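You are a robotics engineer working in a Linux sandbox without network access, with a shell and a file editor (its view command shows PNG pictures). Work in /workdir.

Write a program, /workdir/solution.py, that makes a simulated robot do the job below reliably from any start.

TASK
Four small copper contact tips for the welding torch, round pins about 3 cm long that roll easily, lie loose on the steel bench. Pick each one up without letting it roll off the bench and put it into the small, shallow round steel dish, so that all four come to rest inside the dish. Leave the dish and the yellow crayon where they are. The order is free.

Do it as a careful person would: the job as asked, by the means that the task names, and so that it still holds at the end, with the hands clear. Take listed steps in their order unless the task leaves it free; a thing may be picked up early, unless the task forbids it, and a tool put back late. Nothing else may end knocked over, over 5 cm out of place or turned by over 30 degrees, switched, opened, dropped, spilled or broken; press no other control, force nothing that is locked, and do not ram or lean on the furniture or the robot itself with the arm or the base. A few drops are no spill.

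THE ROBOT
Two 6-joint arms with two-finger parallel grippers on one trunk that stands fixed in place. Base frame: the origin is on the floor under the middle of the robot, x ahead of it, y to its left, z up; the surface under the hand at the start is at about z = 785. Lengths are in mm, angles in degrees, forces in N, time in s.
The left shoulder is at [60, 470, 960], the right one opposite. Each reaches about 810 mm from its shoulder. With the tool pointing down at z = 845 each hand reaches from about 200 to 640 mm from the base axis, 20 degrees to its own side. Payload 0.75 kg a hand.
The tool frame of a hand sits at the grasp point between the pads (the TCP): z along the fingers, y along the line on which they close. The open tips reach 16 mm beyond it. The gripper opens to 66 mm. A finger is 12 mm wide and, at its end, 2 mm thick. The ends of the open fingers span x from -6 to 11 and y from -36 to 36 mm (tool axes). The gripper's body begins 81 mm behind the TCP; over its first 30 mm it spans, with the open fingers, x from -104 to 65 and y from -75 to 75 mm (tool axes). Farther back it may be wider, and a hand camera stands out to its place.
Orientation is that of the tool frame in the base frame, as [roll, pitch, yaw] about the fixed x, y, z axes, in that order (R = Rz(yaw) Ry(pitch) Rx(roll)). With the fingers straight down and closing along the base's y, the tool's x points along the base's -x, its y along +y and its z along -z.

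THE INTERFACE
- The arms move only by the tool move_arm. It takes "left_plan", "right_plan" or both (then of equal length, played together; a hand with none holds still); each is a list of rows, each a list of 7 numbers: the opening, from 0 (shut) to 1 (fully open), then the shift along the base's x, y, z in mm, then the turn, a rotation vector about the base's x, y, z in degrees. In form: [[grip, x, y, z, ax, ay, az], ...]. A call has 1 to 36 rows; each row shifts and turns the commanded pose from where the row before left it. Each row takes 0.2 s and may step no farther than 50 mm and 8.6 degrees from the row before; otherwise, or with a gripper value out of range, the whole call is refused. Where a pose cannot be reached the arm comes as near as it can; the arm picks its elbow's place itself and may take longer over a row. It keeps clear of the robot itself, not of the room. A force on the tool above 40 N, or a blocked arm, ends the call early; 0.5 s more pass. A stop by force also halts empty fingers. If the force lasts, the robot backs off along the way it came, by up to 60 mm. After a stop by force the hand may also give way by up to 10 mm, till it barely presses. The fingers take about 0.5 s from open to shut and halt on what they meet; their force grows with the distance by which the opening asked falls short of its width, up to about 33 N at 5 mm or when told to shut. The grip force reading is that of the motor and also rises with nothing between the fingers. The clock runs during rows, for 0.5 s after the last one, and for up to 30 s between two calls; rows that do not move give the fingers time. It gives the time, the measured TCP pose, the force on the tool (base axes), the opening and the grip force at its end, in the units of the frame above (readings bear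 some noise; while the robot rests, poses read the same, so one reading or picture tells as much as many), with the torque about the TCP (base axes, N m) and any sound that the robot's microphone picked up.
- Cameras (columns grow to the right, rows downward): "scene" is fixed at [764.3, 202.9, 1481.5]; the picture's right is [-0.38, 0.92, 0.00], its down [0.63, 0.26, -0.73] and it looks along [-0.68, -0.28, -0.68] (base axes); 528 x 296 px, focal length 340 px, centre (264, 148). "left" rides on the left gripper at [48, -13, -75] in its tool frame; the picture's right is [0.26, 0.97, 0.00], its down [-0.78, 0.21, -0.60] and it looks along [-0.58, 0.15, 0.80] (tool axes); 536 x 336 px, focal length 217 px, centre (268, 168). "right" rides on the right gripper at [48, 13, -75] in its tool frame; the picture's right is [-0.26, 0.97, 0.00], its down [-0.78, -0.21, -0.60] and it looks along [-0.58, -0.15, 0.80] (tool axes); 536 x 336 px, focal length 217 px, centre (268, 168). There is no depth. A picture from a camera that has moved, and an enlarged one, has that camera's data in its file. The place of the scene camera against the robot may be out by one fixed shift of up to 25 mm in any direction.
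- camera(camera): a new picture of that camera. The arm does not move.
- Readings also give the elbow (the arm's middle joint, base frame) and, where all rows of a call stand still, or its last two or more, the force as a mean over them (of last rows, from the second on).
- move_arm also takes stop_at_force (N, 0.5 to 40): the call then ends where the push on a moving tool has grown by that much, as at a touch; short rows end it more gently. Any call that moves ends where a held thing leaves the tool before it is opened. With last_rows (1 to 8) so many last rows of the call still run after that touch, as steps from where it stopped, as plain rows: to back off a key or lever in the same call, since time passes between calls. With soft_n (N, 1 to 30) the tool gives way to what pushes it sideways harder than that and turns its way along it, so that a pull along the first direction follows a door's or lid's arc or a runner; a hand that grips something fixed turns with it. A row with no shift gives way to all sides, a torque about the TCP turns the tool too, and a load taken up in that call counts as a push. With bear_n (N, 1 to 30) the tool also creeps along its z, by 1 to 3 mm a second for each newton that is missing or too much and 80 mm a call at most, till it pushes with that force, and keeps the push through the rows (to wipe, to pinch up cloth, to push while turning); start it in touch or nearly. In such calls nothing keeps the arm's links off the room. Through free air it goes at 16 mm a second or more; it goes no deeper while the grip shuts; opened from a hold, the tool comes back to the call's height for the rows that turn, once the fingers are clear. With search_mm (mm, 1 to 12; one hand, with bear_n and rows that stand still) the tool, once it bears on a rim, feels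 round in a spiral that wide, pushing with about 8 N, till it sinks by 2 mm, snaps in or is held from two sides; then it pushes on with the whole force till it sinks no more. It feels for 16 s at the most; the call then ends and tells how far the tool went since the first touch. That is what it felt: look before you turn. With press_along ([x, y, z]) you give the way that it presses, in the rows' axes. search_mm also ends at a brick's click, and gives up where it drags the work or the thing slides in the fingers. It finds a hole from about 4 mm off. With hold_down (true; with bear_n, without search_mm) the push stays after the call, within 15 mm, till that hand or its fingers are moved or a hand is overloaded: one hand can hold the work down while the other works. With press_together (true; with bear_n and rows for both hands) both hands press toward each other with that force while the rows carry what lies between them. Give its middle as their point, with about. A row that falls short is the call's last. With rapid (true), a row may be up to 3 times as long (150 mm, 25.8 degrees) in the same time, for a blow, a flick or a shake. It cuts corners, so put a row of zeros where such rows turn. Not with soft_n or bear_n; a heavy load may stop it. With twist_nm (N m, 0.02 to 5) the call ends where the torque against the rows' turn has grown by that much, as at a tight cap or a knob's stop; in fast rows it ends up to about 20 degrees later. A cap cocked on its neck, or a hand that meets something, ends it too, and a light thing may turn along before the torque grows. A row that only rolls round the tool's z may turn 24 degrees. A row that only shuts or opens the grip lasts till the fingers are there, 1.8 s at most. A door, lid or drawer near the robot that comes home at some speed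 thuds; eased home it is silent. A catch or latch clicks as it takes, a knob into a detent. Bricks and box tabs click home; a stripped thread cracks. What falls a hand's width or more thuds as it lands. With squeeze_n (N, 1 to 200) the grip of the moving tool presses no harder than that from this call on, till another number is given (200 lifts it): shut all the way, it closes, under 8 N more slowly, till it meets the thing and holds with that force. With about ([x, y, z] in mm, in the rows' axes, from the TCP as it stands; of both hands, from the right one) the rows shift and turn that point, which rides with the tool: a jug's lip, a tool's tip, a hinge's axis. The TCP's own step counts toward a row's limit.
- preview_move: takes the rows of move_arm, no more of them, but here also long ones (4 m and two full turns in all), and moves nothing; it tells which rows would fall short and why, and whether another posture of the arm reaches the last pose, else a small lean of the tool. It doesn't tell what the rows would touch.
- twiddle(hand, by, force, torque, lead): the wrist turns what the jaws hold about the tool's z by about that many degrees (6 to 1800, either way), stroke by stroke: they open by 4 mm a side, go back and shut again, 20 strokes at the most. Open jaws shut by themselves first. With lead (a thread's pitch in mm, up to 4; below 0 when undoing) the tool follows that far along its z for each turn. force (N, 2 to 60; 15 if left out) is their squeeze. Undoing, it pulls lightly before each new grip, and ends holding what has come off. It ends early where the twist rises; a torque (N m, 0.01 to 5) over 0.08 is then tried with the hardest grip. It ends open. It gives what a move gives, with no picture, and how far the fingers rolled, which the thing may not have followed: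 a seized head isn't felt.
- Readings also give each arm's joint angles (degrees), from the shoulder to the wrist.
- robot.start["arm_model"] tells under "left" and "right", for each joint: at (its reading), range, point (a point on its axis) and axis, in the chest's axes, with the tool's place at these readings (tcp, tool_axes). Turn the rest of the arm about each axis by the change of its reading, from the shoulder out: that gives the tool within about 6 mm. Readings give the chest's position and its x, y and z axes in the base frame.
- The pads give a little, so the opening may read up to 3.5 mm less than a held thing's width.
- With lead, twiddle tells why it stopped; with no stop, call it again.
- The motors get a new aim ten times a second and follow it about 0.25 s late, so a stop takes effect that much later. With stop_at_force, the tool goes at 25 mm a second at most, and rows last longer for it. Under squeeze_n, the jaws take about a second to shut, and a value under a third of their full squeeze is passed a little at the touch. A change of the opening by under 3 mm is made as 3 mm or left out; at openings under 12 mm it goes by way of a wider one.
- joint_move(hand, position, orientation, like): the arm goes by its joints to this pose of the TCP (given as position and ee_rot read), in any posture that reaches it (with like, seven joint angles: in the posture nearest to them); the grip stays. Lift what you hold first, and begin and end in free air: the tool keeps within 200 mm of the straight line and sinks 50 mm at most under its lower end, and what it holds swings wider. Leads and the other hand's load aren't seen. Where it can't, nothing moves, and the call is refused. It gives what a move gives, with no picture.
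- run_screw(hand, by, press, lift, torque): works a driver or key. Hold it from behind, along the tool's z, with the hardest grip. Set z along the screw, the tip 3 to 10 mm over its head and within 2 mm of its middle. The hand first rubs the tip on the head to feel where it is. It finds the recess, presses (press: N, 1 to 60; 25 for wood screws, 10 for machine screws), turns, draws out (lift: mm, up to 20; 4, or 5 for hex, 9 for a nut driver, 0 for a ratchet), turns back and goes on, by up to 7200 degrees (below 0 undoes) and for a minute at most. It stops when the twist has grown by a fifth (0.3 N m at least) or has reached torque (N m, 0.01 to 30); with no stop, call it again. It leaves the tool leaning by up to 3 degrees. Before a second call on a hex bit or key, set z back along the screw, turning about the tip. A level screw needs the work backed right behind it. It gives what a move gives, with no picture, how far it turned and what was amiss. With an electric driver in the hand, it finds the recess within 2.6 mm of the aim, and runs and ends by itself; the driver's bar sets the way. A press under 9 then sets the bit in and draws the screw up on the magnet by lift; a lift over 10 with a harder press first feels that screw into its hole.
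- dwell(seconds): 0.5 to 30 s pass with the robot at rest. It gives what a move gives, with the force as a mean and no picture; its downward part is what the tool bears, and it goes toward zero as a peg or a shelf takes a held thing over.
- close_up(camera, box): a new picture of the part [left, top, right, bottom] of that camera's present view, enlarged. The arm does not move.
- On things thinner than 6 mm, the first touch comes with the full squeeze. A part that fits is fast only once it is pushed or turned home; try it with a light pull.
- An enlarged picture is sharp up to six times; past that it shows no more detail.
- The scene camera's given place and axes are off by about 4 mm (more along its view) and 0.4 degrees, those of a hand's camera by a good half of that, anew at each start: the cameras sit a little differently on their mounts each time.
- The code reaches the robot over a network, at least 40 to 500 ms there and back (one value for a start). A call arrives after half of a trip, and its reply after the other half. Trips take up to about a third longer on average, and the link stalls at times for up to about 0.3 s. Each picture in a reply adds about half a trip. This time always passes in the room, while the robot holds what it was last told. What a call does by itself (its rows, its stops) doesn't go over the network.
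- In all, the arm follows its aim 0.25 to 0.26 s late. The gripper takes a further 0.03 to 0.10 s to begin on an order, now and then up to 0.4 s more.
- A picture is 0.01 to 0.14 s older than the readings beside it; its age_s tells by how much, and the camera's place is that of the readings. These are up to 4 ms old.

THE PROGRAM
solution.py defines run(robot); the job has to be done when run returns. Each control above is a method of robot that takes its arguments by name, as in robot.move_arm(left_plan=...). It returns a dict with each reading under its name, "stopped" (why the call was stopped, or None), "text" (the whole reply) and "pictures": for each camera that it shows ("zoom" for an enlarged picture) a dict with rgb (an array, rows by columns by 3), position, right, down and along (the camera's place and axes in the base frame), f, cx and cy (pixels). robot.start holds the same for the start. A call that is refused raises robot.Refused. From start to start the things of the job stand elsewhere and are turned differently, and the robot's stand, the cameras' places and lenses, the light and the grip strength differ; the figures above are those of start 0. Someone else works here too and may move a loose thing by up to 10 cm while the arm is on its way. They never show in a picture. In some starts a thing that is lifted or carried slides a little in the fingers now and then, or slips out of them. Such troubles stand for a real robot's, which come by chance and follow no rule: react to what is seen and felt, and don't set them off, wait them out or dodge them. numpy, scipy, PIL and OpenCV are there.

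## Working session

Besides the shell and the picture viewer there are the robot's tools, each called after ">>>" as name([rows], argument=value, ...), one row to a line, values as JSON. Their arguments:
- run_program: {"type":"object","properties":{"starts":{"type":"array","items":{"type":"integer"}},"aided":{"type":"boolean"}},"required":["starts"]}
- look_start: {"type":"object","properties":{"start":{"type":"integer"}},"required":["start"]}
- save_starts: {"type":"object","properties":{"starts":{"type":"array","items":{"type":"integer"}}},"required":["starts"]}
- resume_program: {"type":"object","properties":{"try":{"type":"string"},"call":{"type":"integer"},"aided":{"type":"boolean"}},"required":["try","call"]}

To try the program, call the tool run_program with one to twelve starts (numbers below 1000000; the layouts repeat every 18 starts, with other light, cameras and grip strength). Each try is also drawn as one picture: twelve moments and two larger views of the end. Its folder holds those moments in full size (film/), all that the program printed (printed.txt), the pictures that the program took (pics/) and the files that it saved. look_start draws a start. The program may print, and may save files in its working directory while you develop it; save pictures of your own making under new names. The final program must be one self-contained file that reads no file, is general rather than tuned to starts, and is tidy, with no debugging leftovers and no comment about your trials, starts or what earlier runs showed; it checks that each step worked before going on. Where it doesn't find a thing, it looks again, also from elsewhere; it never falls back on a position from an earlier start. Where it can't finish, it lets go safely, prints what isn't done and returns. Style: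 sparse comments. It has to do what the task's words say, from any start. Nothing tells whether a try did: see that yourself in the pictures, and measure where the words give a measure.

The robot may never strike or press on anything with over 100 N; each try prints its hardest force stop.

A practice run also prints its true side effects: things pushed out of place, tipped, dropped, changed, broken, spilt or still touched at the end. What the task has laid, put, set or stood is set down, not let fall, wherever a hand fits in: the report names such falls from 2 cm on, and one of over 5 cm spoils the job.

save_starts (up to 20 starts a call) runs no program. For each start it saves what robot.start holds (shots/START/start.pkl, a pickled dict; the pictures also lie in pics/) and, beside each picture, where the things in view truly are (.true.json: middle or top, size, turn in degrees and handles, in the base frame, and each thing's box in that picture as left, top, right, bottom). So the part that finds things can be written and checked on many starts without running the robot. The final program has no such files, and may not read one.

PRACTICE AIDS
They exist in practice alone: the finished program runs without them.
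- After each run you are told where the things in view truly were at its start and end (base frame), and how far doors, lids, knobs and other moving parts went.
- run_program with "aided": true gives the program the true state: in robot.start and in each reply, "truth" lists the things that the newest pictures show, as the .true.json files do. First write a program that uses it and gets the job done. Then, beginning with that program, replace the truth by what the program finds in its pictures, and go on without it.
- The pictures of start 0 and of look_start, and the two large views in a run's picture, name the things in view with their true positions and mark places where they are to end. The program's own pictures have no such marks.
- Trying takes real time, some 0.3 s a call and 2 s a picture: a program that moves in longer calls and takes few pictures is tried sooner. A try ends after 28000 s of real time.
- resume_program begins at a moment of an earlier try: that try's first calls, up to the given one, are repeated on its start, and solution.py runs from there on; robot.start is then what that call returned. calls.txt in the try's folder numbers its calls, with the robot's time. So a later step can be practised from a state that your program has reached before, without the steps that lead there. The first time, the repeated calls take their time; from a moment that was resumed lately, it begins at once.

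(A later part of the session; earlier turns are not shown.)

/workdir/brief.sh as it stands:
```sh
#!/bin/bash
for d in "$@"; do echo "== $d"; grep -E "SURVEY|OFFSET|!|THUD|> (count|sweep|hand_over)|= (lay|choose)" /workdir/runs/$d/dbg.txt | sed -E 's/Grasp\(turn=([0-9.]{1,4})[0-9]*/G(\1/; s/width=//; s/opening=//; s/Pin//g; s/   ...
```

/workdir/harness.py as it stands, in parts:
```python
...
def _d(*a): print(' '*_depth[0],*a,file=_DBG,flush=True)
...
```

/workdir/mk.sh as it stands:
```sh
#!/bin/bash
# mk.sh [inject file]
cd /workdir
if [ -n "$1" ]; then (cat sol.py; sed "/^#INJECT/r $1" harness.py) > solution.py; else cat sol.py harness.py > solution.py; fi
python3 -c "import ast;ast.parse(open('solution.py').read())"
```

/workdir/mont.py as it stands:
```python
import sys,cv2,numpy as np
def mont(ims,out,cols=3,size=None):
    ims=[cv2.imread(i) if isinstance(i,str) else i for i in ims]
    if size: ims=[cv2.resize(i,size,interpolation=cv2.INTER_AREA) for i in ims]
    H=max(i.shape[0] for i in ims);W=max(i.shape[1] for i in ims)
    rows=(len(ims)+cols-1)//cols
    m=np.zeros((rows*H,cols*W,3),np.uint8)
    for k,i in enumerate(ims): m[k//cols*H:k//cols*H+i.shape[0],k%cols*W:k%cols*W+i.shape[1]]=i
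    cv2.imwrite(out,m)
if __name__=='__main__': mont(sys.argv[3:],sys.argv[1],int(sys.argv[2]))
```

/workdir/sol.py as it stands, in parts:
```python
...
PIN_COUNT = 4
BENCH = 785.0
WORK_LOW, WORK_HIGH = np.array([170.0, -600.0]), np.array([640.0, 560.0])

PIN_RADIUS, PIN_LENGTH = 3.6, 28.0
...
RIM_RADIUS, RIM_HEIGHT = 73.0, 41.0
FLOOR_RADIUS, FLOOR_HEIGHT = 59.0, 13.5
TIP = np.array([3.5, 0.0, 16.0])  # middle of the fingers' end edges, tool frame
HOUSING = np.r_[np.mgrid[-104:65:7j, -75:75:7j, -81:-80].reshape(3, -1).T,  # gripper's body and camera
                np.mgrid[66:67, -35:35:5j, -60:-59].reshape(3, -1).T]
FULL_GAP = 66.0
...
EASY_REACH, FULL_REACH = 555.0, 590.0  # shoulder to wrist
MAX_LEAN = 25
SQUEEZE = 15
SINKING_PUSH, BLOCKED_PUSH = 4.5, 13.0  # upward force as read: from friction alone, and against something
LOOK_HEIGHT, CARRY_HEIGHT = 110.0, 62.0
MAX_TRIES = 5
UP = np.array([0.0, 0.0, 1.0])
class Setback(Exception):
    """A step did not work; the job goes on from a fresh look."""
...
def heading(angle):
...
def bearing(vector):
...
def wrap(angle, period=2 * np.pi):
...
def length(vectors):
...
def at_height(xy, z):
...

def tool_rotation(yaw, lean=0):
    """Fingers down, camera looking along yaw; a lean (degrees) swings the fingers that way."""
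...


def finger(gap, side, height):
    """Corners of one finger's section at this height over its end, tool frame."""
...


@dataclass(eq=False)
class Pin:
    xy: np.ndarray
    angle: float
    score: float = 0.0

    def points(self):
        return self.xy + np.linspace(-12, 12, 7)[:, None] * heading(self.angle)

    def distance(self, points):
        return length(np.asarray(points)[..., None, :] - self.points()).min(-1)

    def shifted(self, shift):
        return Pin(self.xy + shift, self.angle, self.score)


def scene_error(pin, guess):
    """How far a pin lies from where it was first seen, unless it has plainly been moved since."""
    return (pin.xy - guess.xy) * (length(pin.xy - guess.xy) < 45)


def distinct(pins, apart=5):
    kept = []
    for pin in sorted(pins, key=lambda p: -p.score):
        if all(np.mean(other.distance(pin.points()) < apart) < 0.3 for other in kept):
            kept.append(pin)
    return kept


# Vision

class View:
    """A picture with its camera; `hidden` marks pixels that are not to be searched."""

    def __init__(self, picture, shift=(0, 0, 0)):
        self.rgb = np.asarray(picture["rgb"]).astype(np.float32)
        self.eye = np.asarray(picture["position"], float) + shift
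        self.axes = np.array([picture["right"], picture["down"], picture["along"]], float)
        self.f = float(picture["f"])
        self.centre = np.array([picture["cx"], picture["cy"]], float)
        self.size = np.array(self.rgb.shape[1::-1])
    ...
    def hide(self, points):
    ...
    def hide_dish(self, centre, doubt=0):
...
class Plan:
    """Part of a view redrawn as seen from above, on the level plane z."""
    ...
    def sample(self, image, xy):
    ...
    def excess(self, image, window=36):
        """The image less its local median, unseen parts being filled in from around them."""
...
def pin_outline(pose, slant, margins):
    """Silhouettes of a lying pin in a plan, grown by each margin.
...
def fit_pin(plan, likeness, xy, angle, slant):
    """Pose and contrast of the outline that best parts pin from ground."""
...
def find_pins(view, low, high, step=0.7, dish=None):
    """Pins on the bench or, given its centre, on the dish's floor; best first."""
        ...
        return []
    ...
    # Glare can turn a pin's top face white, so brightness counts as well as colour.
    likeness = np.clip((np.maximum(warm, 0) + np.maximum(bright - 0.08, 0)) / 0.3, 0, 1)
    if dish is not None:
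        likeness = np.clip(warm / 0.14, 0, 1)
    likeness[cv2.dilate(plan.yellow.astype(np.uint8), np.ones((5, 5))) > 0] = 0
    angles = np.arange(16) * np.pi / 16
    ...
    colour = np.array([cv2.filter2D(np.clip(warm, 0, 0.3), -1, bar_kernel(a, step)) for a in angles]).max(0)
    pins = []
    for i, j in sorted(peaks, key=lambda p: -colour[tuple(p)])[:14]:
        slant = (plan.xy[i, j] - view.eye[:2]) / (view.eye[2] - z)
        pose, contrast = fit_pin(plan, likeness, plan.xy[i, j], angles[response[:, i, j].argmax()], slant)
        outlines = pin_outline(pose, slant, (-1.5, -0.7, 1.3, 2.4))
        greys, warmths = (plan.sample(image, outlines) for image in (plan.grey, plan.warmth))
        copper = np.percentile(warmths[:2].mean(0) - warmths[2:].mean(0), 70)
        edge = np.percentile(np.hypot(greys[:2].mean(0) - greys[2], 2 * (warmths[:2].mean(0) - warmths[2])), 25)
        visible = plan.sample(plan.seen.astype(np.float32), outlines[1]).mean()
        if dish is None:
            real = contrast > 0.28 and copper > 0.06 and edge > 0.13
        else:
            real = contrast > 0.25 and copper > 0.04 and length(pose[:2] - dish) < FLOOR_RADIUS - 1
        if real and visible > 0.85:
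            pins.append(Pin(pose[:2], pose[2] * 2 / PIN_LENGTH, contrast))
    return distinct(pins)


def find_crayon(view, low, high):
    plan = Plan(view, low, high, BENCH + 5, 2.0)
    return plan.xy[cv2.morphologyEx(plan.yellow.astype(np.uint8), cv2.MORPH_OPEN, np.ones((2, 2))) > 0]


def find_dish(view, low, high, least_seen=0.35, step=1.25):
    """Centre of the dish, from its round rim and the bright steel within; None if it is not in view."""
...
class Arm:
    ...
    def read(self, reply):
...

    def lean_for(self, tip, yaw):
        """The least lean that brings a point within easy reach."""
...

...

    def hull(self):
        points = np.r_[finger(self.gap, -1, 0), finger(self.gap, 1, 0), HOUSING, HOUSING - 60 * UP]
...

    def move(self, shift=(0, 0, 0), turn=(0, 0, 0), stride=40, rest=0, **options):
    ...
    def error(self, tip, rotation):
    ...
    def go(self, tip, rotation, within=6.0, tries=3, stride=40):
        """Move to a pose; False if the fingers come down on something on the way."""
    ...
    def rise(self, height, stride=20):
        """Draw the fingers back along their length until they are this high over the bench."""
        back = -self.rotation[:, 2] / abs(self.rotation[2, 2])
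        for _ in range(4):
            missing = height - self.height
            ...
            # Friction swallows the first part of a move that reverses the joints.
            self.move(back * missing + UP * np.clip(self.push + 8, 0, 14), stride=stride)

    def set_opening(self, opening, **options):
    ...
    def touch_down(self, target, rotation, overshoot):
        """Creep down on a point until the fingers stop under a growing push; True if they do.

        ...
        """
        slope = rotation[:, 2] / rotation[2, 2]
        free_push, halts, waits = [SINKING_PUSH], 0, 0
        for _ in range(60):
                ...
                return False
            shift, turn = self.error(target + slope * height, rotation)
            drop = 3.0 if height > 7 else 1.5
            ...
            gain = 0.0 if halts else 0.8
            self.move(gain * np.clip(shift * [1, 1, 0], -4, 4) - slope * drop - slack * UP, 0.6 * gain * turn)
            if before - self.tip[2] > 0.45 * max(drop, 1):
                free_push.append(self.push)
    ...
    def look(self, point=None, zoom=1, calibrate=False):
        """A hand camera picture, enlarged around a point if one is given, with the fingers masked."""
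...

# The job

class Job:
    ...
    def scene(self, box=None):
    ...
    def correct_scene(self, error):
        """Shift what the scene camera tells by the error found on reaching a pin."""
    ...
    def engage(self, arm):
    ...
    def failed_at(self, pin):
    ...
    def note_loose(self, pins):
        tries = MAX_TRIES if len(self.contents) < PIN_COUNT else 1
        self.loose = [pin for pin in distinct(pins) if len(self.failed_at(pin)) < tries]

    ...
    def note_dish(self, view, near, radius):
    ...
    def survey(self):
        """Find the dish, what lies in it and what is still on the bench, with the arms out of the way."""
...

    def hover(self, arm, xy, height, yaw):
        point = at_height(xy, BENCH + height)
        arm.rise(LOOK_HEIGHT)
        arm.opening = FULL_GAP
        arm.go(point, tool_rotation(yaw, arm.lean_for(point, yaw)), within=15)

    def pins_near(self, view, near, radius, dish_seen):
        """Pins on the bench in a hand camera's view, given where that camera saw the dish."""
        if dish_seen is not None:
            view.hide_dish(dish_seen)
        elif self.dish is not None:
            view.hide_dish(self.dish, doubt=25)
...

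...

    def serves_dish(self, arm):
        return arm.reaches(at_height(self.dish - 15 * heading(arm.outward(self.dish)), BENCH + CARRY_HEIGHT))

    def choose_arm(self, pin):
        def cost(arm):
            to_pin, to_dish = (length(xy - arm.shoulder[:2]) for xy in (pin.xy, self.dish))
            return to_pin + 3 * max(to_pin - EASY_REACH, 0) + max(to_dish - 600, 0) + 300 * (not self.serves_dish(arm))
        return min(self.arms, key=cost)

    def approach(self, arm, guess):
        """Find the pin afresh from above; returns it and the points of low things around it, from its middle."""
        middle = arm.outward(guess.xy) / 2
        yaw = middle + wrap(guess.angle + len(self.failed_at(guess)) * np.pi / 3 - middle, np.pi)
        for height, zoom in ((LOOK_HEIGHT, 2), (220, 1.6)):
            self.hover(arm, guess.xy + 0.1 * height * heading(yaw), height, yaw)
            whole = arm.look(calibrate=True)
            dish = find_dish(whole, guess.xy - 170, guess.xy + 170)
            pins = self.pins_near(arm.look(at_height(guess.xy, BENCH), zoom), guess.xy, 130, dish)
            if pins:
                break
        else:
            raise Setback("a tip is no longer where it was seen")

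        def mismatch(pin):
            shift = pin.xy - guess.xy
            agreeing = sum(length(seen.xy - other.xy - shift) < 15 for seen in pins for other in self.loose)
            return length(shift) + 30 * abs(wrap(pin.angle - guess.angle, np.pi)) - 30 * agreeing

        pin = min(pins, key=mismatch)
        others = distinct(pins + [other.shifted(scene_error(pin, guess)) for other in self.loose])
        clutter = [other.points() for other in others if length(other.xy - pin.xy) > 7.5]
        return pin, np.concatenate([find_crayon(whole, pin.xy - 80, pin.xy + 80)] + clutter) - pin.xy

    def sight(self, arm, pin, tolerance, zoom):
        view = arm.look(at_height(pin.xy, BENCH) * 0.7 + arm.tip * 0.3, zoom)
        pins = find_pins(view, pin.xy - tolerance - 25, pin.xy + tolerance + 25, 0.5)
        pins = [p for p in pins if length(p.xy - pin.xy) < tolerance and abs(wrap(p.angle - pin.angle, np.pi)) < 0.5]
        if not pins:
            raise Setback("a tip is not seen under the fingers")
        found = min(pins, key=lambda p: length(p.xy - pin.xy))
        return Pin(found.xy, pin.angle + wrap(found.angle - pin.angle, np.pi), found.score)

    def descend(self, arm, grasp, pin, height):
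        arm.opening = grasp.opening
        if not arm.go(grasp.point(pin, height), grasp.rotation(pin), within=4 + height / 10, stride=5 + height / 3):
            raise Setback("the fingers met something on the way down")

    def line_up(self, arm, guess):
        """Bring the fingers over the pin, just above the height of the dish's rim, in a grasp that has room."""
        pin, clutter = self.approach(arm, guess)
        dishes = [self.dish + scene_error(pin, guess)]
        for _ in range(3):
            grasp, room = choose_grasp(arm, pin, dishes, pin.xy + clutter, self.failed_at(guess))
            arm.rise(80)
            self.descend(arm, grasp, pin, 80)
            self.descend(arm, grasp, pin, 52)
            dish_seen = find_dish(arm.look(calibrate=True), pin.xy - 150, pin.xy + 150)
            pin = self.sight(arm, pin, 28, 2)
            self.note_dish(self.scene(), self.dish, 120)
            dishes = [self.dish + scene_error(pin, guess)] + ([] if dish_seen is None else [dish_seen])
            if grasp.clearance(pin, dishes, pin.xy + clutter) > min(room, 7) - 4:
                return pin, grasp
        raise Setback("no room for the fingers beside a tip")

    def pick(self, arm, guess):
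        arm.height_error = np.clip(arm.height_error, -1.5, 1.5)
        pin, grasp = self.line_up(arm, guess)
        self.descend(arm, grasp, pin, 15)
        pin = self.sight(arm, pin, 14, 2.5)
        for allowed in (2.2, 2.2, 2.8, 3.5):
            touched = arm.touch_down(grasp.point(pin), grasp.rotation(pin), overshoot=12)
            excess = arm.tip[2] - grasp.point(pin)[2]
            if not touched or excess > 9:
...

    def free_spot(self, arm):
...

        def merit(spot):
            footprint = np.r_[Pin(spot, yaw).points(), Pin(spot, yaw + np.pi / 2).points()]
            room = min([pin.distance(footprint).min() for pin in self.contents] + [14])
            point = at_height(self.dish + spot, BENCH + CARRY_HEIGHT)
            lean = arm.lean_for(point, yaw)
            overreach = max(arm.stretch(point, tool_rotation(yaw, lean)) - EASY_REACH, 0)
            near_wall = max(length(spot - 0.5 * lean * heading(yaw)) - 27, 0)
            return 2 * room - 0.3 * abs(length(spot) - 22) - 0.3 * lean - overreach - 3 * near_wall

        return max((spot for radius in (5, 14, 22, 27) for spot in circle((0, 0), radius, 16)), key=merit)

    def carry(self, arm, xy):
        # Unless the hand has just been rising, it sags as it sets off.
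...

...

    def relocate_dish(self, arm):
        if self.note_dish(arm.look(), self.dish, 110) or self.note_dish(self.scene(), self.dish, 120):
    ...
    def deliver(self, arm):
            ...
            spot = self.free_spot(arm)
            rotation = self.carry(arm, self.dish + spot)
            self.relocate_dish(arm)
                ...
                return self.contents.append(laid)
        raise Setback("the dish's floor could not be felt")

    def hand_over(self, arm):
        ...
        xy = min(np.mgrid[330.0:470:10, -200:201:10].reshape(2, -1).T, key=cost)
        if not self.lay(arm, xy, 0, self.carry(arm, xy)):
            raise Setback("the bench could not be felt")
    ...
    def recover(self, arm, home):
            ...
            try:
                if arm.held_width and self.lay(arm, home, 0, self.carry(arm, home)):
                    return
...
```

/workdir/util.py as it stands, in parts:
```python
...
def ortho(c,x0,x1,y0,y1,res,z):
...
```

```bash
cd /workdir && cp sol.py sol_v2.py && python3 - <<'E'
s=open('sol.py').read()
def rep(a,b,n=1):
    global s
    assert s.count(a)==n,(a,s.count(a))
    s=s.replace(a,b)
def between(a,b,new):
    global s
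    i=s.index(a); j=s.index(b,i); s=s[:i]+new+s[j:]
between('def tool_rotation','def finger','''def tool_rotation(yaw, lean=0, roll=0):
    """Fingers down, camera looking along yaw; lean and roll (degrees) swing the fingers ahead and to the left."""
    return Rotation.from_euler("yxz", [*np.radians([-lean, roll]), yaw]).as_matrix() @ np.diag([-1.0, 1, -1])


def backed(point, rotation, height):
    """The point drawn back along the fingers until it is that much higher."""
    return point + rotation[:, 2] / rotation[2, 2] * height


def view_past_rim(eye, pin, dish):
    """By how much the lines of sight to a pin miss the dish's rim."""
    share = (RIM_HEIGHT - PIN_RADIUS) / (eye[2] - BENCH - PIN_RADIUS)
    return length(pin.points() * (1 - share) + eye[:2] * share - dish).min() - RIM_RADIUS - PIN_RADIUS


''')
rep('''MAX_LEAN = 25
''','''MAX_LEAN = 25
MAX_TWIST = np.radians(152)
''')
rep('''BENCH = 785.0
''','''BENCH = 785.0
STOCK_HEIGHT = 55.0  # of the other things that stand on it
''')
# explain-away
between('    pins = []\n    for i, j in sorted(peaks, key=lambda p: -colour','def find_crayon','''    pins = []
    for i, j in sorted(peaks, key=lambda p: -colour[tuple(p)])[:14]:
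        slant = (plan.xy[i, j] - view.eye[:2]) / (view.eye[2] - z)
        pose, contrast = fit_pin(plan, likeness, plan.xy[i, j], angles[response[:, i, j].argmax()], slant)
        outlines = pin_outline(pose, slant, (-1.5, -0.7, 1.3, 2.4))
        greys, warmths = (plan.sample(image, outlines) for image in (plan.grey, plan.warmth))
        copper = np.percentile(warmths[:2].mean(0) - warmths[2:].mean(0), 70)
        edge = np.percentile(np.hypot(greys[:2].mean(0) - greys[2], 2 * (warmths[:2].mean(0) - warmths[2])), 25)
        visible = plan.sample(plan.seen.astype(np.float32), outlines[1]).mean()
        if dish is None:
            real = contrast > 0.28 and copper > 0.06 and edge > 0.13
        else:
            real = contrast > 0.3 and copper > 0.04 and length(pose[:2] - dish) < FLOOR_RADIUS - 1
        if real and visible > 0.85:
            pins.append(Pin(pose[:2], pose[2] * 2 / PIN_LENGTH, contrast))
            if dish is not None:  # they lie close there, and no part of one may count for another
                cells = np.round((outlines[2] - plan.low) / step).astype(np.int32)[:, ::-1]
                cv2.fillConvexPoly(likeness, cv2.convexHull(np.ascontiguousarray(cells)), 0)
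    return distinct(pins)


''')
between('    def lean_for','    def hull','''    def pose_over(self, point, height, yaw):
        """Tip and rotation that aim at a point from this height, leaning no more than the reach demands."""
        for lean in range(MAX_LEAN + 1):
            rotation = tool_rotation(yaw, *lean * heading(self.outward(point[:2]) - yaw))
            tip = backed(point, rotation, height)
            if max(self.stretch(tip, rotation), self.stretch(point, rotation) - height / 4) < EASY_REACH:
                break
        return tip, rotation

    def reaches(self, point):
        return self.stretch(point, tool_rotation(self.outward(point[:2]), MAX_LEAN)) < EASY_REACH + 15

    def eye(self, tip, rotation):
        return tip + rotation @ (self.camera_place - TIP)

''')
rep('''        back = -self.rotation[:, 2] / abs(self.rotation[2, 2])
        for _ in range(4):''','''        rotation = self.rotation
        for _ in range(4):''')
rep("self.move(back * missing + UP * np.clip(self.push + 8, 0, 14), stride=stride)","self.move(backed(UP * np.clip(self.push + 8, 0, 14), rotation, missing), stride=stride)")
rep('''        slope = rotation[:, 2] / rotation[2, 2]
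        free_push''','''        free_push''')
rep("self.error(target + slope * height, rotation)","self.error(backed(target, rotation, height), rotation)")
rep('''            self.move(gain * np.clip(shift * [1, 1, 0], -4, 4) - slope * drop - slack * UP, 0.6 * gain * turn)
''','''            step = backed(gain * np.clip(shift * [1, 1, 0], -4, 4) - slack * UP, rotation, -drop)
            self.move(step, 0.6 * gain * turn)
''')
between('@dataclass\nclass Grasp','# The job','''@dataclass
class Grasp:
    turn: float  # of the tool from the pin's axis: across the pin, or end to end
    lean: float
    roll: float
    width: float
    opening: float
    cost: float
    room: float = 0.0

    def rotation(self, pin):
        return tool_rotation(pin.angle + self.turn, self.lean, self.roll)

    def point(self, pin, height=0):
        """Where the fingertips' middle is as their lowest corner meets the bench, or this high on the way there."""
        rotation = self.rotation(pin)
        lift = abs(rotation[2, :2]) @ [4.5, self.opening / 2 + 2]
        return backed(at_height(pin.xy, BENCH + PIN_RADIUS), rotation, lift + height - PIN_RADIUS)

    def placed(self, pin, points):
        return self.point(pin) + (points - TIP) @ self.rotation(pin).T

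    def clearance(self, pin, dishes, clutter):
        """Room left between the hand and the dish, by any estimate of it, or low things on the bench."""
        def fingers(heights):
            corners = np.array([finger(self.opening, side, h) for h in heights for side in (-1, 1)])
            return self.placed(pin, np.linspace(corners, np.roll(corners, 1, axis=1), 4).reshape(-1, 3))

        points = np.r_[fingers(range(0, 70, 5)), self.placed(pin, HOUSING) - 5 * UP]
        height = points[:, 2] - BENCH
        wall = np.interp(height, [0, FLOOR_HEIGHT, RIM_HEIGHT], [FLOOR_RADIUS, FLOOR_RADIUS + 3, RIM_RADIUS + 2])
        beside, above = length(points[:, None, :2] - dishes).min(1) - wall, height - RIM_HEIGHT - 2
        room = np.where(above > 0, np.hypot(np.maximum(beside, 0), above), beside).min()
        if len(clutter):
            room = min(room, length(fingers((0, 8))[:, None, :2] - clutter).min() - 1)
        return room


def grasps():
    """All ways to take a pin, the plainest first."""
    tilts = itertools.product((0, 8, -8, 14, -14, 20, -20, 26), (0, 10, -10, 20, -20))
    options = []
    for (lean, roll), quarter, slack in itertools.product(tilts, range(4), (17, 10)):
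        endwise = quarter % 2
        if not (endwise and roll):
            width = PIN_LENGTH if endwise else 2 * PIN_RADIUS
            cost = abs(lean) / 4 + abs(roll) / 2.5 + 8 * endwise + (17 - slack) / 3
            options.append(Grasp(quarter * np.pi / 2, lean, roll, width, width + slack, cost))
    return sorted(options, key=lambda grasp: grasp.cost)


def choose_grasp(arm, pin, dishes, clutter, failed):
    """The plainest grasp in reach that keeps the hand clear and the pin in sight, and is unlike those that failed."""
    best, outward = None, arm.outward(pin.xy)
    for grasp in grasps():
        if best and grasp.cost > best.cost:
            break
        tip, rotation, yaw = grasp.point(pin), grasp.rotation(pin), pin.angle + grasp.turn
        stretch, lowest = arm.stretch(tip, rotation), grasp.placed(pin, HOUSING)[:, 2].min() - BENCH
        if abs(wrap(yaw - outward)) > MAX_TWIST or stretch > FULL_REACH or lowest < 30:
            continue
        grasp.room = grasp.clearance(pin, dishes, clutter)
        sight = min(view_past_rim(arm.eye(tip, rotation), pin, dish) for dish in dishes)
        alike = sum(np.exp(-(Rotation.from_matrix(rotation @ r.T).magnitude() / 0.35) ** 2) for r in failed)
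        grasp.cost += (abs(wrap(yaw - outward / 2)) + max(stretch - EASY_REACH, 0) / 5 + 2 * max(7 - grasp.room, 0)
                       + 5 * max(6 - sight, 0) + max(STOCK_HEIGHT - lowest, 0) / 2
                       + alike * (4 + max(7 - grasp.room, 0)))
        if grasp.room > -20 and (not best or grasp.cost < best.cost):
            best = grasp
    return best


''')
rep('''        tries = MAX_TRIES if len(self.contents) < PIN_COUNT else 1
''','''        tries = MAX_TRIES if len(self.contents) < PIN_COUNT else 2
''')
between('    def hover','    def pins_near','''    def hover(self, arm, xy, height, yaw):
        arm.rise(LOOK_HEIGHT)
        arm.opening = FULL_GAP
        arm.go(*arm.pose_over(at_height(xy, BENCH), height, yaw), within=15)

''')
rep('''            view.hide_dish(dish_seen)
''','''            view.hide_dish(dish_seen, doubt=4)
''')
between('    def serves_dish','    def sight','''    def serves_dish(self, arm):
        return arm.reaches(at_height(self.dish - 15 * heading(arm.outward(self.dish)), BENCH + FLOOR_HEIGHT))

    def choose_arm(self, pin):
        def cost(arm):
            grasp = choose_grasp(arm, pin, [self.dish], [], self.failed_at(pin))
            to_pin, to_dish = (length(xy - arm.shoulder[:2]) for xy in (pin.xy, self.dish))
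            return ((grasp.cost if grasp else 999) + (to_pin + max(to_dish - 600, 0)) / 30
                    + 20 * (not self.serves_dish(arm)))
        return min(self.arms, key=cost)

    def viewpoint(self, arm, pin, height):
        """Where to aim, and at what yaw, to see a pin from above: along it, unless the dish would hide it."""
        outward = arm.outward(pin.xy)
        wish = pin.angle + len(self.failed_at(pin)) * np.pi / 3

        def cost(option):
            aim, yaw = option
            sight = view_past_rim(arm.eye(*arm.pose_over(at_height(aim, BENCH), height, yaw)), pin, self.dish)
            return (abs(wrap(yaw - wish, np.pi)) + abs(wrap(yaw - outward / 2)) / 4
                    + (pin.xy - aim) @ heading(yaw) / 40 + max(20 - sight, 0) / 3)

        yaws = [yaw for yaw in wish + np.arange(12) * np.pi / 6 if abs(wrap(yaw - outward)) < MAX_TWIST]
        return min(((pin.xy + ahead * heading(yaw), yaw) for yaw in yaws for ahead in (0.1 * height, -15)), key=cost)

    def approach(self, arm, guess):
        """Find the pin afresh from above; returns it and the points of low things around it, from its middle."""
        for height, zoom in ((LOOK_HEIGHT, 2), (220, 1.6)):
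            aim, yaw = self.viewpoint(arm, guess, height)
            self.hover(arm, aim, height, yaw)
            whole = arm.look(calibrate=True)
            dish = find_dish(whole, guess.xy - 170, guess.xy + 170)
            pins = self.pins_near(arm.look(at_height(guess.xy, BENCH), zoom), guess.xy, 130, dish)
            if pins:
                break
        else:
            raise Setback("a tip is not found where it was seen")

        def mismatch(pin):
            shift = pin.xy - guess.xy
            agreeing = sum(length(seen.xy - other.xy - shift) < 15 for seen in pins for other in self.loose)
            return length(shift) + 30 * abs(wrap(pin.angle - guess.angle, np.pi)) - 30 * agreeing

        pin = min(pins, key=mismatch)
        others = distinct(pins + [other.shifted(scene_error(pin, guess)) for other in self.loose])
        clutter = [other.points() for other in others if length(other.xy - pin.xy) > 7.5]
        return pin, np.concatenate([find_crayon(whole, pin.xy - 80, pin.xy + 80)] + clutter) - pin.xy

''')
between('    def descend','    def pick','''    def descend(self, arm, grasp, pin, height):
        arm.opening = grasp.opening
        if not arm.go(grasp.point(pin, height), grasp.rotation(pin), within=4 + height / 10, stride=5 + height / 3):
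            raise Setback("the fingers met something on the way down")

    def line_up(self, arm, guess):
        """Bring the fingers just over the pin, making sure of the dish's place before they pass its rim."""
        pin, clutter = self.approach(arm, guess)
        dishes = [self.dish + scene_error(pin, guess)]
        for _ in range(3):
            grasp = choose_grasp(arm, pin, dishes, pin.xy + clutter, self.failed_at(guess))
            if not grasp:
                break
            arm.rise(80)
            self.descend(arm, grasp, pin, 80)
            self.descend(arm, grasp, pin, 52)
            dish_seen = find_dish(arm.look(calibrate=True), pin.xy - 150, pin.xy + 150)
            pin = self.sight(arm, pin, 28, 2)
            self.note_dish(self.scene(), self.dish, 120)
            dishes = [self.dish + scene_error(pin, guess)] + ([] if dish_seen is None else [dish_seen])
            if grasp.clearance(pin, dishes, pin.xy + clutter) > min(grasp.room, 7) - 5:
                # Close by the dish, come down farther out and then in from the side, so as not to land on the rim.
                detour = 7 - grasp.clearance(pin, dishes, [])
                for height in (52, 17) if detour > 3 else ():
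                    self.descend(arm, grasp, pin.shifted(detour * heading(bearing(pin.xy - dishes[-1]))), height)
                self.descend(arm, grasp, pin, 15)
                return self.sight(arm, pin, 14, 2.5), grasp
        raise Setback("there is no way in for the fingers at a tip")

''')
rep('''        self.descend(arm, grasp, pin, 15)
        pin = self.sight(arm, pin, 14, 2.5)
        for allowed''','''        for allowed''')
between('        def merit(spot):','        return max((spot','''        def merit(spot):
            footprint = np.r_[Pin(spot, yaw).points(), Pin(spot, yaw + np.pi / 2).points()]
            room = min([pin.distance(footprint).min() for pin in self.contents] + [14])
            point = at_height(self.dish + spot, BENCH + FLOOR_HEIGHT)
            tip, rotation = arm.pose_over(point, RIM_HEIGHT - FLOOR_HEIGHT, yaw)
            overreach = max(arm.stretch(point, rotation) - EASY_REACH, 0)
            near_wall = max(length(tip[:2] - self.dish) - 27, 0)
            return 2 * room - 0.3 * abs(length(spot) - 22) - 0.6 * length((tip - point)[:2]) - overreach - 3 * near_wall

''')
between('    def carry','    def relocate_dish','''    def carry(self, arm, xy, level):
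        """Bring the held pin over a point of a surface at this level; returns the point."""
        # Unless the hand has just been rising, it sags as it sets off.
        height = np.clip(arm.height + 5, CARRY_HEIGHT, 100)
        arm.rise(height, stride=15)
        point = at_height(xy, BENCH + level)
        arm.go(*arm.pose_over(point, height - level, arm.outward(xy)), within=28, stride=30)
        return point

    def lay(self, arm, point):
        """Lower the held pin on to a surface and let go; False, and still holding, if none is felt there."""
        tip, rotation = arm.pose_over(point, 18, arm.outward(point[:2]))
        arm.go(tip, rotation, within=7, tries=2, stride=15)
        if not arm.touch_down(point, rotation, overshoot=7) or arm.tip[2] > point[2] + 14:
            return False
        opening, arm.held_width = arm.held_width + 9, 0.0
        arm.set_opening(opening)
        arm.rise(LOOK_HEIGHT)
        return True

''')
between('            rotation = self.carry(arm, self.dish + spot)','        raise Setback("the dish\'s floor','''            self.carry(arm, self.dish + spot, FLOOR_HEIGHT)
            self.relocate_dish(arm)
            point = at_height(self.dish + spot, BENCH + FLOOR_HEIGHT)
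            laid = Pin(spot, arm.yaw + np.pi / 2 * (arm.held_width == PIN_LENGTH))
            over_spot = length(arm.tip - backed(point, arm.rotation, arm.tip[2] - point[2])) < 30 and arm.height < 130
            if over_spot and self.lay(arm, point):
                return self.contents.append(laid)
''')
rep("self.lay(arm, xy, 0, self.carry(arm, xy))","self.lay(arm, self.carry(arm, xy, 0))")
rep("self.lay(arm, home, 0, self.carry(arm, home))","self.lay(arm, self.carry(arm, home, 0))")
open('sol.py','w').write(s)
E
awk 'length>120' sol.py; cat > tdish.py <<'E'
import sys,glob,re,time
from util import *
import importlib; sol=importlib.import_module('sol')
np.set_printoptions(precision=1,suppress=True)
for d in sorted(glob.glob(sys.argv[1])):
    L=[e for e in load(d[5:]) if e[0]=='pic']
    out=[]
    for i,e in enumerate(L):
        if e[1]=='scene' and 'box' not in e[5] and e[2][-1]=='survey':
            v=sol.View(L[i+1][3]); c=sol.find_dish(sol.View(e[3]),sol.WORK_LOW,sol.WORK_HIGH,0.6); c=sol.find_dish(v,c-20,c+20,0.6)
            out.append(' '.join(f'{p.score:.2f}' for p in sol.find_pins(v,c-75,c+75,0.6,c)))
    print(d[5:],' | '.join(dict.fromkeys(out)))
E
python3 tdish.py 'runs/00[6-9]*'
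```

```text
006_start0  | 0.90 0.83 0.83 0.83
006_start1  | 0.88 0.84 0.81 0.75
007_start20  | 0.70 0.63 | 0.87 0.82 0.71 0.62
007_start21  | 0.86 0.85 0.83 0.76
007_start23  | 0.90 0.84 0.70 | 0.90 0.84 0.73 | 0.89 0.84 0.75 | 0.92 0.84 0.76 | 0.91 0.85 0.74 | 0.90 0.85 0.75 | 0.90 0.83 0.73
007_start25  | 0.83 0.79 0.67 0.64
007_start26  | 0.88 0.77 | 0.88 0.78 | 0.89 0.81 0.79 0.76
007_start28  | 0.94 0.89 0.89 0.78
007_start29  | 0.92 0.90 0.87 0.84
007_start30  | 0.90 0.89 0.87 0.85
008_start26  | 0.76 | 0.84 0.83 0.82 0.76
008_start28  | 0.92 0.88 0.87 0.81
009_start25  | 0.79 0.37 | 0.80 0.64 0.37 0.31 | 0.79 0.78 0.62 0.38 0.36
009_start30  | 0.90 | 0.90 0.89 | 0.94 0.90 0.89
```

```bash
cd /workdir && cat > tdish2.py <<'E'
import sys
from util import *
import sol
ims=[]
for d in sys.argv[1:]:
    L=[e for e in load(d) if e[0]=='pic']
    idx=[i for i,e in enumerate(L) if e[1]=='scene' and 'box' not in e[5] and e[2][-1]=='survey'][-2:]
    for i in idx:
        e=L[i]; v=sol.View(L[i+1][3]); c=sol.find_dish(sol.View(e[3]),sol.WORK_LOW,sol.WORK_HIGH,0.6); c=sol.find_dish(v,c-20,c+20,0.6)
        z=785+17.1; plan=sol.Plan(v,c-75,c+75,z,0.6); plan.seen&=sol.length(plan.xy-c)<66
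        im=ortho(L[i+1][3],plan.low[0],plan.low[0]+150,plan.low[1],plan.low[1]+150,0.6,z)[:,:,::-1].copy()
        for p in sol.find_pins(v,c-75,c+75,0.6,c):
            a,b=((p.points()[[0,-1]]-plan.low)/0.6).astype(int)[:,::-1]; cv2.line(im,tuple(map(int,a)),tuple(map(int,b)),(0,255,0),1)
        w=plan.excess(plan.warmth); g=plan.excess(plan.grey)
        ims+=[im,cv2.cvtColor(np.clip(w/0.3*200+50,0,255).astype(np.uint8),cv2.COLOR_GRAY2BGR),cv2.cvtColor(np.clip(g*100+128,0,255).astype(np.uint8),cv2.COLOR_GRAY2BGR)]
mont(ims,'/tmp/m.png',6,size=(260,260))
E
python3 tdish2.py 009_start25 007_start20 007_start23
```

```text
(no output)
```

View /tmp/m.png

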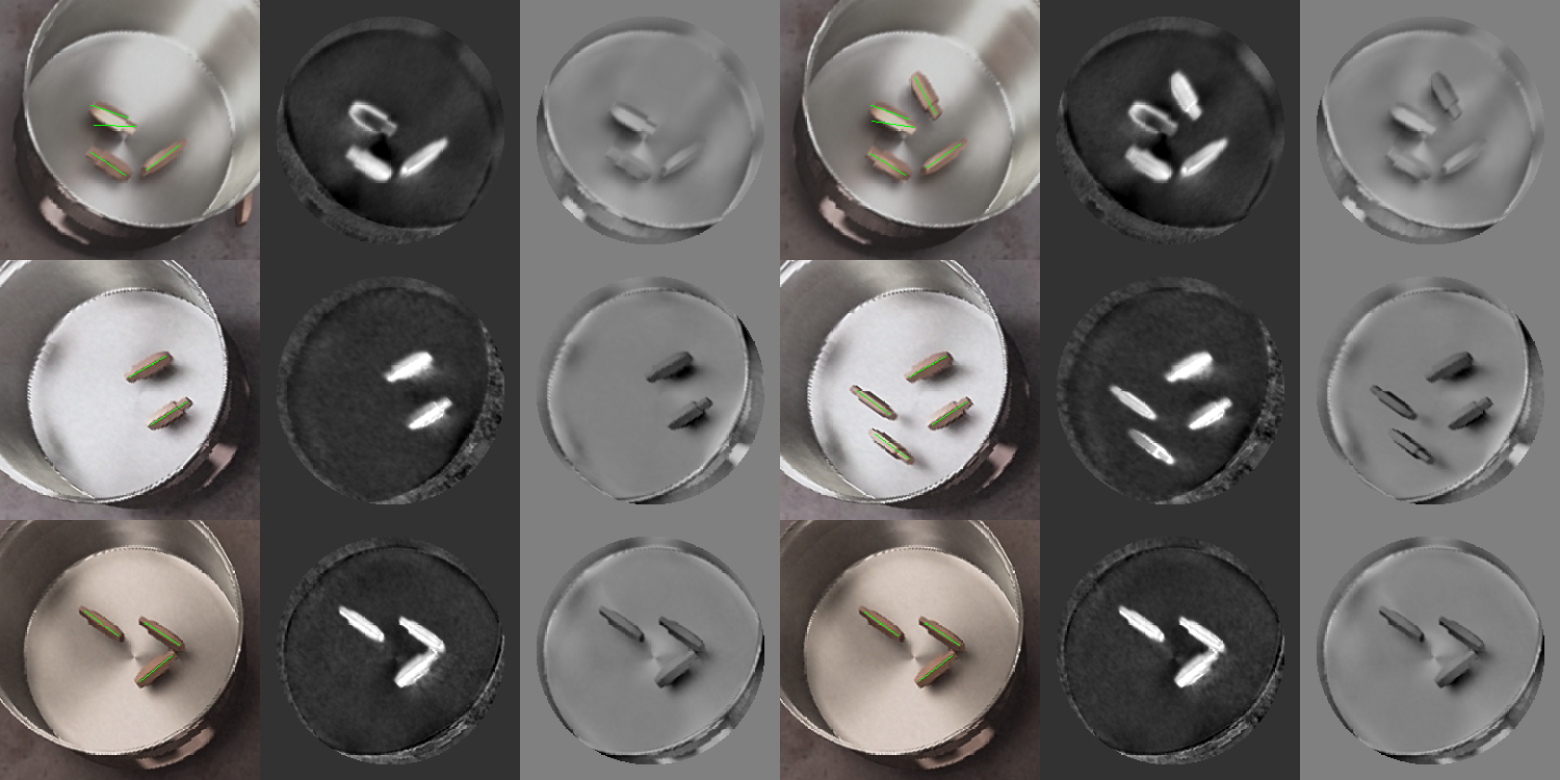

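```bash
cd /workdir && python3 - <<'E'
s=open('sol.py').read()
a='''    likeness = np.clip((np.maximum(warm, 0) + np.maximum(bright - 0.08, 0)) / 0.3, 0, 1)
    if dish is not None:
        likeness = np.clip(warm / 0.14, 0, 1)
'''
b='''    likeness = np.clip(np.maximum(warm, 0) / (0.3 if dish is None else 0.15) + np.maximum(bright - 0.08, 0) / 0.3, 0, 1)
'''
assert a in s; s=s.replace(a,b).replace("real = contrast > 0.3 and copper > 0.04","real = contrast > 0.35 and copper > 0.04")
open('sol.py','w').write(s)
E
python3 tdish.py 'runs/00[6-9]*'; awk 'length>120' sol.py
cat > inj_near.py <<'E'
# drag the dish next to a tip before the job
_work=Job.work
_DIST=DISTS
def work(self):
    self.survey()
    key=int(abs(self.robot.start['left_position'][0])*10)
    D=_DIST[key%len(_DIST)]
    pin=min(self.loose,key=lambda p:length(p.xy-self.dish))
    arm=min(self.arms,key=lambda a:length(a.shoulder[:2]-self.dish))
    self.engage(arm); self.hover(arm,self.dish,90,arm.outward(self.dish)); d0=self.dish.copy(); self.note_dish(arm.look(),self.dish,100); self.correct_scene(0*d0); err=self.dish-d0
    pin=pin.shifted(err)
    u=heading(bearing(pin.xy-self.dish)); goal=pin.xy-D*u
    rot=arm.rotation; arm.set_opening(0)
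    arm.go(at_height(self.dish,BENCH+30),rot,within=4,stride=15)
    for _ in range(12):
        arm.go(at_height(self.dish+u*(52+min(12,max(length(goal-self.dish)-2,0))),BENCH+30),rot,within=3,stride=6)
        v=self.scene(); v.hidden[:]=0; v.hide(arm.hull()[:8]); v.eye+=np.r_[err,0]
        if not self.note_dish(v,self.dish,60): self.dish=self.dish+u*8
        _d('! drag',length(self.dish-pin.xy))
        if length(self.dish-pin.xy)<D+3: break
        u=heading(bearing(pin.xy-self.dish)); goal=pin.xy-D*u
    arm.go(at_height(self.dish,BENCH+34),rot,within=8,stride=10); arm.rise(110)
    self.failures=[]
    _sv=self.survey(); _d('! NEAR',sorted(round(length(p.xy-self.dish)) for p in self.loose),'want',D)
    self.loose=[]
    _ch=Job.survey
    def only(s):
        _ch(s); s.loose=[p for p in s.loose if length(p.xy-s.dish)<115]
        if not s.loose: s.contents=[Pin(np.zeros(2),0)]*4
    Job.survey=only
    return _work(self)
Job.work=work
E
sed 's/DISTS/[76,80,86]/' inj_near.py > /tmp/inj.py; ./mk.sh /tmp/inj.py
```

```text
006_start0  | 0.81 0.79 0.76 0.65
006_start1  | 0.83 0.81 0.68 0.59
007_start20  | 0.66 0.64 | 0.87 0.81 0.67 0.62
007_start21  | 0.86 0.85 0.82 0.76
007_start23  | 0.87 0.83 0.65 | 0.87 0.82 0.70 | 0.88 0.83 0.71 | 0.90 0.83 0.71 | 0.89 0.83 0.69 | 0.87 0.84 0.70 | 0.88 0.82 0.70
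007_start25  | 0.75 0.73 0.69 0.66
007_start26  | 0.87 0.78 | 0.87 0.79 0.76 0.75
007_start28  | 0.89 0.87 0.83 0.69
007_start29  | 0.90 0.87 0.74 0.72
007_start30  | 0.90 0.89 0.87 0.77
008_start26  | 0.77 | 0.83 0.82 0.79 0.77
008_start28  | 0.87 0.85 0.84 0.73
009_start25  | 0.63 0.61 | 0.67 0.65 0.60 | 0.72 0.64 0.63 0.62
009_start30  | 0.90 | 0.90 0.90 | 0.90 0.89 | 0.91 0.89 0.86
```

>>> run_program(starts=[21,25,28,29])

```text
start 21: the program ran to its end; ended at 75 s after 62 calls; force stops 0; side effects: tip dish was pushed out of place; picture: runs/010_start21/film.png
truly, at the start (base frame, mm): contact tip middle [361.0, 175.0, 788.0], turned -66.0 degrees; tip dish middle [344.0, 47.0, 806.0], turned -165.0 degrees; contact tip middle [417.0, 168.0, 788.0], turned 8.0 degrees; contact tip middle [363.0, -90.0, 788.0], turned -51.0 degrees; contact tip middle [335.0, -234.0, 788.0], turned 9.0 degrees; yellow marking crayon middle [395.0, 340.0, 790.0], turned -90.0 degrees; channel offcut middle [610.0, 106.0, 810.0], turned -92.0 degrees; channel offcut middle [610.0, 29.0, 810.0], turned -90.0 degrees; butt joint plate middle [564.0, 340.0, 787.0], turned -90.0 degrees; fillet base plate middle [570.0, -100.0, 787.0], turned -90.0 degrees; angle bracket middle [587.0, -100.0, 804.0], turned -90.0 degrees; butt joint plate middle [616.0, 340.0, 787.0], turned -90.0 degrees
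truly, at the end (base frame, mm): tip dish middle [355.0, 59.0, 806.0], turned 156.0 degrees; contact tip middle [417.0, 168.0, 788.0], turned 8.0 degrees; contact tip middle [363.0, -90.0, 788.0], turned -51.0 degrees; contact tip middle [335.0, -234.0, 788.0], turned 9.0 degrees; yellow marking crayon middle [395.0, 340.0, 790.0], turned -90.0 degrees
All four contact tips are in the dish.

start 25: the program ran to its end; ended at 178 s after 125 calls; force stops 0; side effects: none; picture: runs/010_start25/film.png
truly, at the start (base frame, mm): contact tip middle [354.0, 198.0, 788.0], turned -72.0 degrees; tip dish middle [339.0, 18.0, 806.0], turned -180.0 degrees; contact tip middle [399.0, 125.0, 788.0], turned -5.0 degrees; contact tip middle [354.0, -138.0, 788.0], turned 65.0 degrees; contact tip middle [428.0, -331.0, 788.0], turned -114.0 degrees; yellow marking crayon middle [395.0, 240.0, 790.0], turned -90.0 degrees; butt joint plate middle [564.0, 240.0, 787.0], turned -90.0 degrees; channel offcut middle [610.0, 6.0, 810.0], turned -92.0 degrees; butt joint plate middle [616.0, 240.0, 787.0], turned -90.0 degrees; channel offcut middle [610.0, -71.0, 810.0], turned -90.0 degrees; angle bracket middle [587.0, -200.0, 804.0], turned -90.0 degrees; fillet base plate middle [570.0, -200.0, 787.0], turned -90.0 degrees
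truly, at the end (base frame, mm): tip dish middle [348.0, 41.0, 806.0], turned 177.0 degrees; contact tip middle [376.0, 42.0, 802.0], turned -53.0 degrees; contact tip middle [354.0, -138.0, 788.0], turned 65.0 degrees; contact tip middle [428.0, -331.0, 788.0], turned -114.0 degrees; yellow marking crayon middle [395.0, 240.0, 790.0], turned -90.0 degrees
All four contact tips are in the dish.

start 28: the program ran to its end; ended at 149 s after 155 calls; force stops 0; side effects: tip dish was pushed out of place; picture: runs/010_start28/film.png
truly, at the start (base frame, mm): contact tip middle [333.0, 167.0, 788.0], turned 166.0 degrees; tip dish middle [356.0, -16.0, 806.0], turned -162.0 degrees; contact tip middle [457.0, 152.0, 788.0], turned 10.0 degrees; contact tip middle [334.0, -149.0, 788.0], turned 110.0 degrees; contact tip middle [406.0, -201.0, 788.0], turned -13.0 degrees; yellow marking crayon middle [395.0, 290.0, 790.0], turned -90.0 degrees; channel offcut middle [610.0, 56.0, 810.0], turned -92.0 degrees; channel offcut middle [610.0, -21.0, 810.0], turned -90.0 degrees; butt joint plate middle [564.0, 290.0, 787.0], turned -90.0 degrees; fillet base plate middle [570.0, -150.0, 787.0], turned -90.0 degrees; angle bracket middle [587.0, -150.0, 804.0], turned -90.0 degrees; butt joint plate middle [616.0, 290.0, 787.0], turned -90.0 degrees
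truly, at the end (base frame, mm): contact tip middle [333.0, 167.0, 788.0], turned 166.0 degrees; tip dish middle [351.0, -40.0, 806.0], turned -126.0 degrees; contact tip middle [457.0, 152.0, 788.0], turned 10.0 degrees; contact tip middle [364.0, -38.0, 802.0], turned -125.0 degrees; yellow marking crayon middle [395.0, 290.0, 790.0], turned -90.0 degrees; butt joint plate middle [564.0, 290.0, 787.0], turned -90.0 degrees
All four contact tips are in the dish.

start 29: the program ran to its end; ended at 84 s after 90 calls; force stops 0; side effects: none; picture: runs/010_start29/film.png
truly, at the start (base frame, mm): contact tip middle [356.0, 112.0, 788.0], turned 102.0 degrees; tip dish middle [417.0, -51.0, 806.0], turned 87.0 degrees; contact tip middle [362.0, 212.0, 788.0], turned 9.0 degrees; contact tip middle [323.0, -214.0, 788.0], turned 154.0 degrees; contact tip middle [433.0, -232.0, 788.0], turned -108.0 degrees; yellow marking crayon middle [395.0, 240.0, 790.0], turned -90.0 degrees; fillet base plate middle [570.0, -200.0, 787.0], turned -90.0 degrees; angle bracket middle [587.0, -200.0, 804.0], turned -90.0 degrees; channel offcut middle [610.0, -71.0, 810.0], turned -90.0 degrees; channel offcut middle [610.0, 6.0, 810.0], turned -92.0 degrees; butt joint plate middle [564.0, 240.0, 787.0], turned -90.0 degrees; butt joint plate middle [616.0, 240.0, 787.0], turned -90.0 degrees
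truly, at the end (base frame, mm): contact tip middle [356.0, 112.0, 788.0], turned 102.0 degrees; tip dish middle [408.0, -18.0, 806.0], turned 86.0 degrees; contact tip middle [362.0, 212.0, 788.0], turned 9.0 degrees; contact tip middle [323.0, -214.0, 788.0], turned 154.0 degrees; contact tip middle [433.0, -232.0, 788.0], turned -108.0 degrees; yellow marking crayon middle [395.0, 240.0, 790.0], turned -90.0 degrees
All four contact tips are in the dish.
```

```bash
cd /workdir && ./brief.sh 010_start21 010_start25 010_start28 010_start29 | cut -c1-300 | sed 's/, cost=[0-9.]*//; s/np.float64//g'
```

```text
== 010_start21
 SURVEY [352.5 50. ] loose [([427.9 170.5] 7 s0.75),([371.8 177.5] 291 s0.74),([372.2 -88.6] 307 s0.70),([ 342.7 -233.5] 12 s0.66)] in []
 ! drag 120.92
 ! drag 112.92
 ! drag 104.92
 ! drag 96.92
 ! drag 88.92
 ! drag 80.92
 ! drag 72.92
 SURVEY [363.8 61.2] loose [([427.8 170.5] 8 s0.74),([371.8 177.5] 292 s0.73),([372.2 -88.8] 306 s0.71),([ 342.8 -233.5] 11 s0.65)] in []
 ! NEAR [117, 127, 150, 296] want 76
 SURVEY [363.8 61.2] loose [([427.9 170.5] 7 s0.76),([371.8 177.6] 292 s0.70),([372.1 -88.8] 308 s0.69),([ 342.7 -233.5] 11 s0.65)] in []
== 010_start25
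 SURVEY [320. 13.8] loose [([ 409.4 -336.1] 245 s0.73),([336.4 192.9] 290 s0.68),([ 335.7 -143.4] 66 s0.66),([380.5 120.2] 354 s0.61)] in []
 ! drag 114.38
 ! drag 106.38
 ! drag 98.38
 ! drag 90.38
 ! drag 82.38
 SURVEY [328.8 36.2] loose [([ 409.4 -336.1] 245 s0.73),([336.4 193.1] 289 s0.69),([ 335.7 -143.4] 66 s0.65),([380.3 120.6] 354 s0.63)] in []
 ! NEAR [99, 157, 180, 381] want 80
 SURVEY [328.8 36.2] loose [([ 409.4 -336.1] 245 s0.73),([336.3 193.1] 290 s0.68),([ 335.7 -143.4] 66 s0.66),([380.3 120.4] 354 s0.63)] in []
 = choose_grasp G(0.0, lean=0, roll=-20, 7.2, 24.2(9.42), room=(6.44)) = choose_grasp G(0.0, lean=0, roll=-20, 7.2, 24.2, cost=(9.42), room=(6.44)) = choose_grasp G(0.0, lean=0, roll=-20, 7.2, 24.2, cost=(9.30), room=(6.49)) [ -1.4 -
 SURVEY [346.2 41.2] loose [([ 426.5 -331.1] 245 s0.73),([353.4 198.1] 290 s0.68),([ 352.8 -138.3] 66 s0.65)] in [([28.5 2.3] 308 s0.77)]
== 010_start28
 SURVEY [346.2 -6.2] loose [([447.1 163.8] 11 s0.83),([322.7 178. ] 167 s0.76),([ 397.9 -190.5] 349 s0.68),([ 325.5 -139.3] 109 s0.64)] in []
 ! drag 125.29
 ! drag 126.70
 ! drag 126.70
 ! drag 126.70
 ! drag 125.29
 ! drag 118.94
 ! drag 117.86
 ! drag 116.62
 ! drag 115.22
 ! drag 115.22
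 ! drag 112.74
 ! drag 114.14
 SURVEY [341.2 -30. ] loose [([447.3 163.8] 10 s0.82),([322.7 178. ] 167 s0.78),([ 397.8 -190.5] 349 s0.70),([ 325.5 -139.2] 109 s0.65)] in []
 ! NEAR [110, 170, 209, 221] want 76
 SURVEY [341.2 -30. ] loose [([447.2 163.8] 11 s0.82),([322.7 178. ] 167 s0.79),([ 397.8 -190.5] 349 s0.68),([ 325.5 -139.2] 109 s0.63)] in []
 = choose_grasp G(3.14, lean=20, roll=20, 7.2, 24.2(30.50), room=(5.29)) = choose_grasp G(3.14, lean=0, roll=0, 7.2, 24.2, cost=(1.68), room=(10.57)) = choose_grasp G(3.14, lean=20, roll=20, 7.2, 24.2, cost=(30.50), room=(5.29)) = ch
 SURVEY [347.5 -45. ] loose [([453.8 149. ] 11 s0.82),([329.4 163.2] 167 s0.78),([ 404.3 -205.2] 349 s0.68)] in [([14.6 2.8] 235 s0.93)]
== 010_start29
 SURVEY [418.8 -60. ] loose [([364.8 204.5] 8 s0.77),([ 434.4 -244.5] 251 s0.77),([358.6 103.9] 101 s0.75),([ 323.3 -225.3] 155 s0.63)] in []
 ! drag 164.33
 ! drag 154.82
 ! drag 143.31
 ! drag 137.15
 ! drag 135.48
 ! drag 133.26
 ! drag 133.85
 ! drag 125.85
 ! drag 117.85
 ! drag 126.99
 ! drag 126.99
 ! drag 124.69
 SURVEY [410. -26.2] loose [([364.8 204.5] 8 s0.78),([ 434.5 -244.3] 250 s0.77),([358.6 103.8] 101 s0.75),([ 323.3 -225.3] 156 s0.63)] in []
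 ! NEAR [140, 217, 219, 235] want 86
 SURVEY [410. -26.2] loose [([ 434.4 -244.4] 250 s0.78),([364.6 204.7] 9 s0.77),([358.6 103.8] 101 s0.76),([ 323.3 -225.2] 154 s0.62)] in []
```

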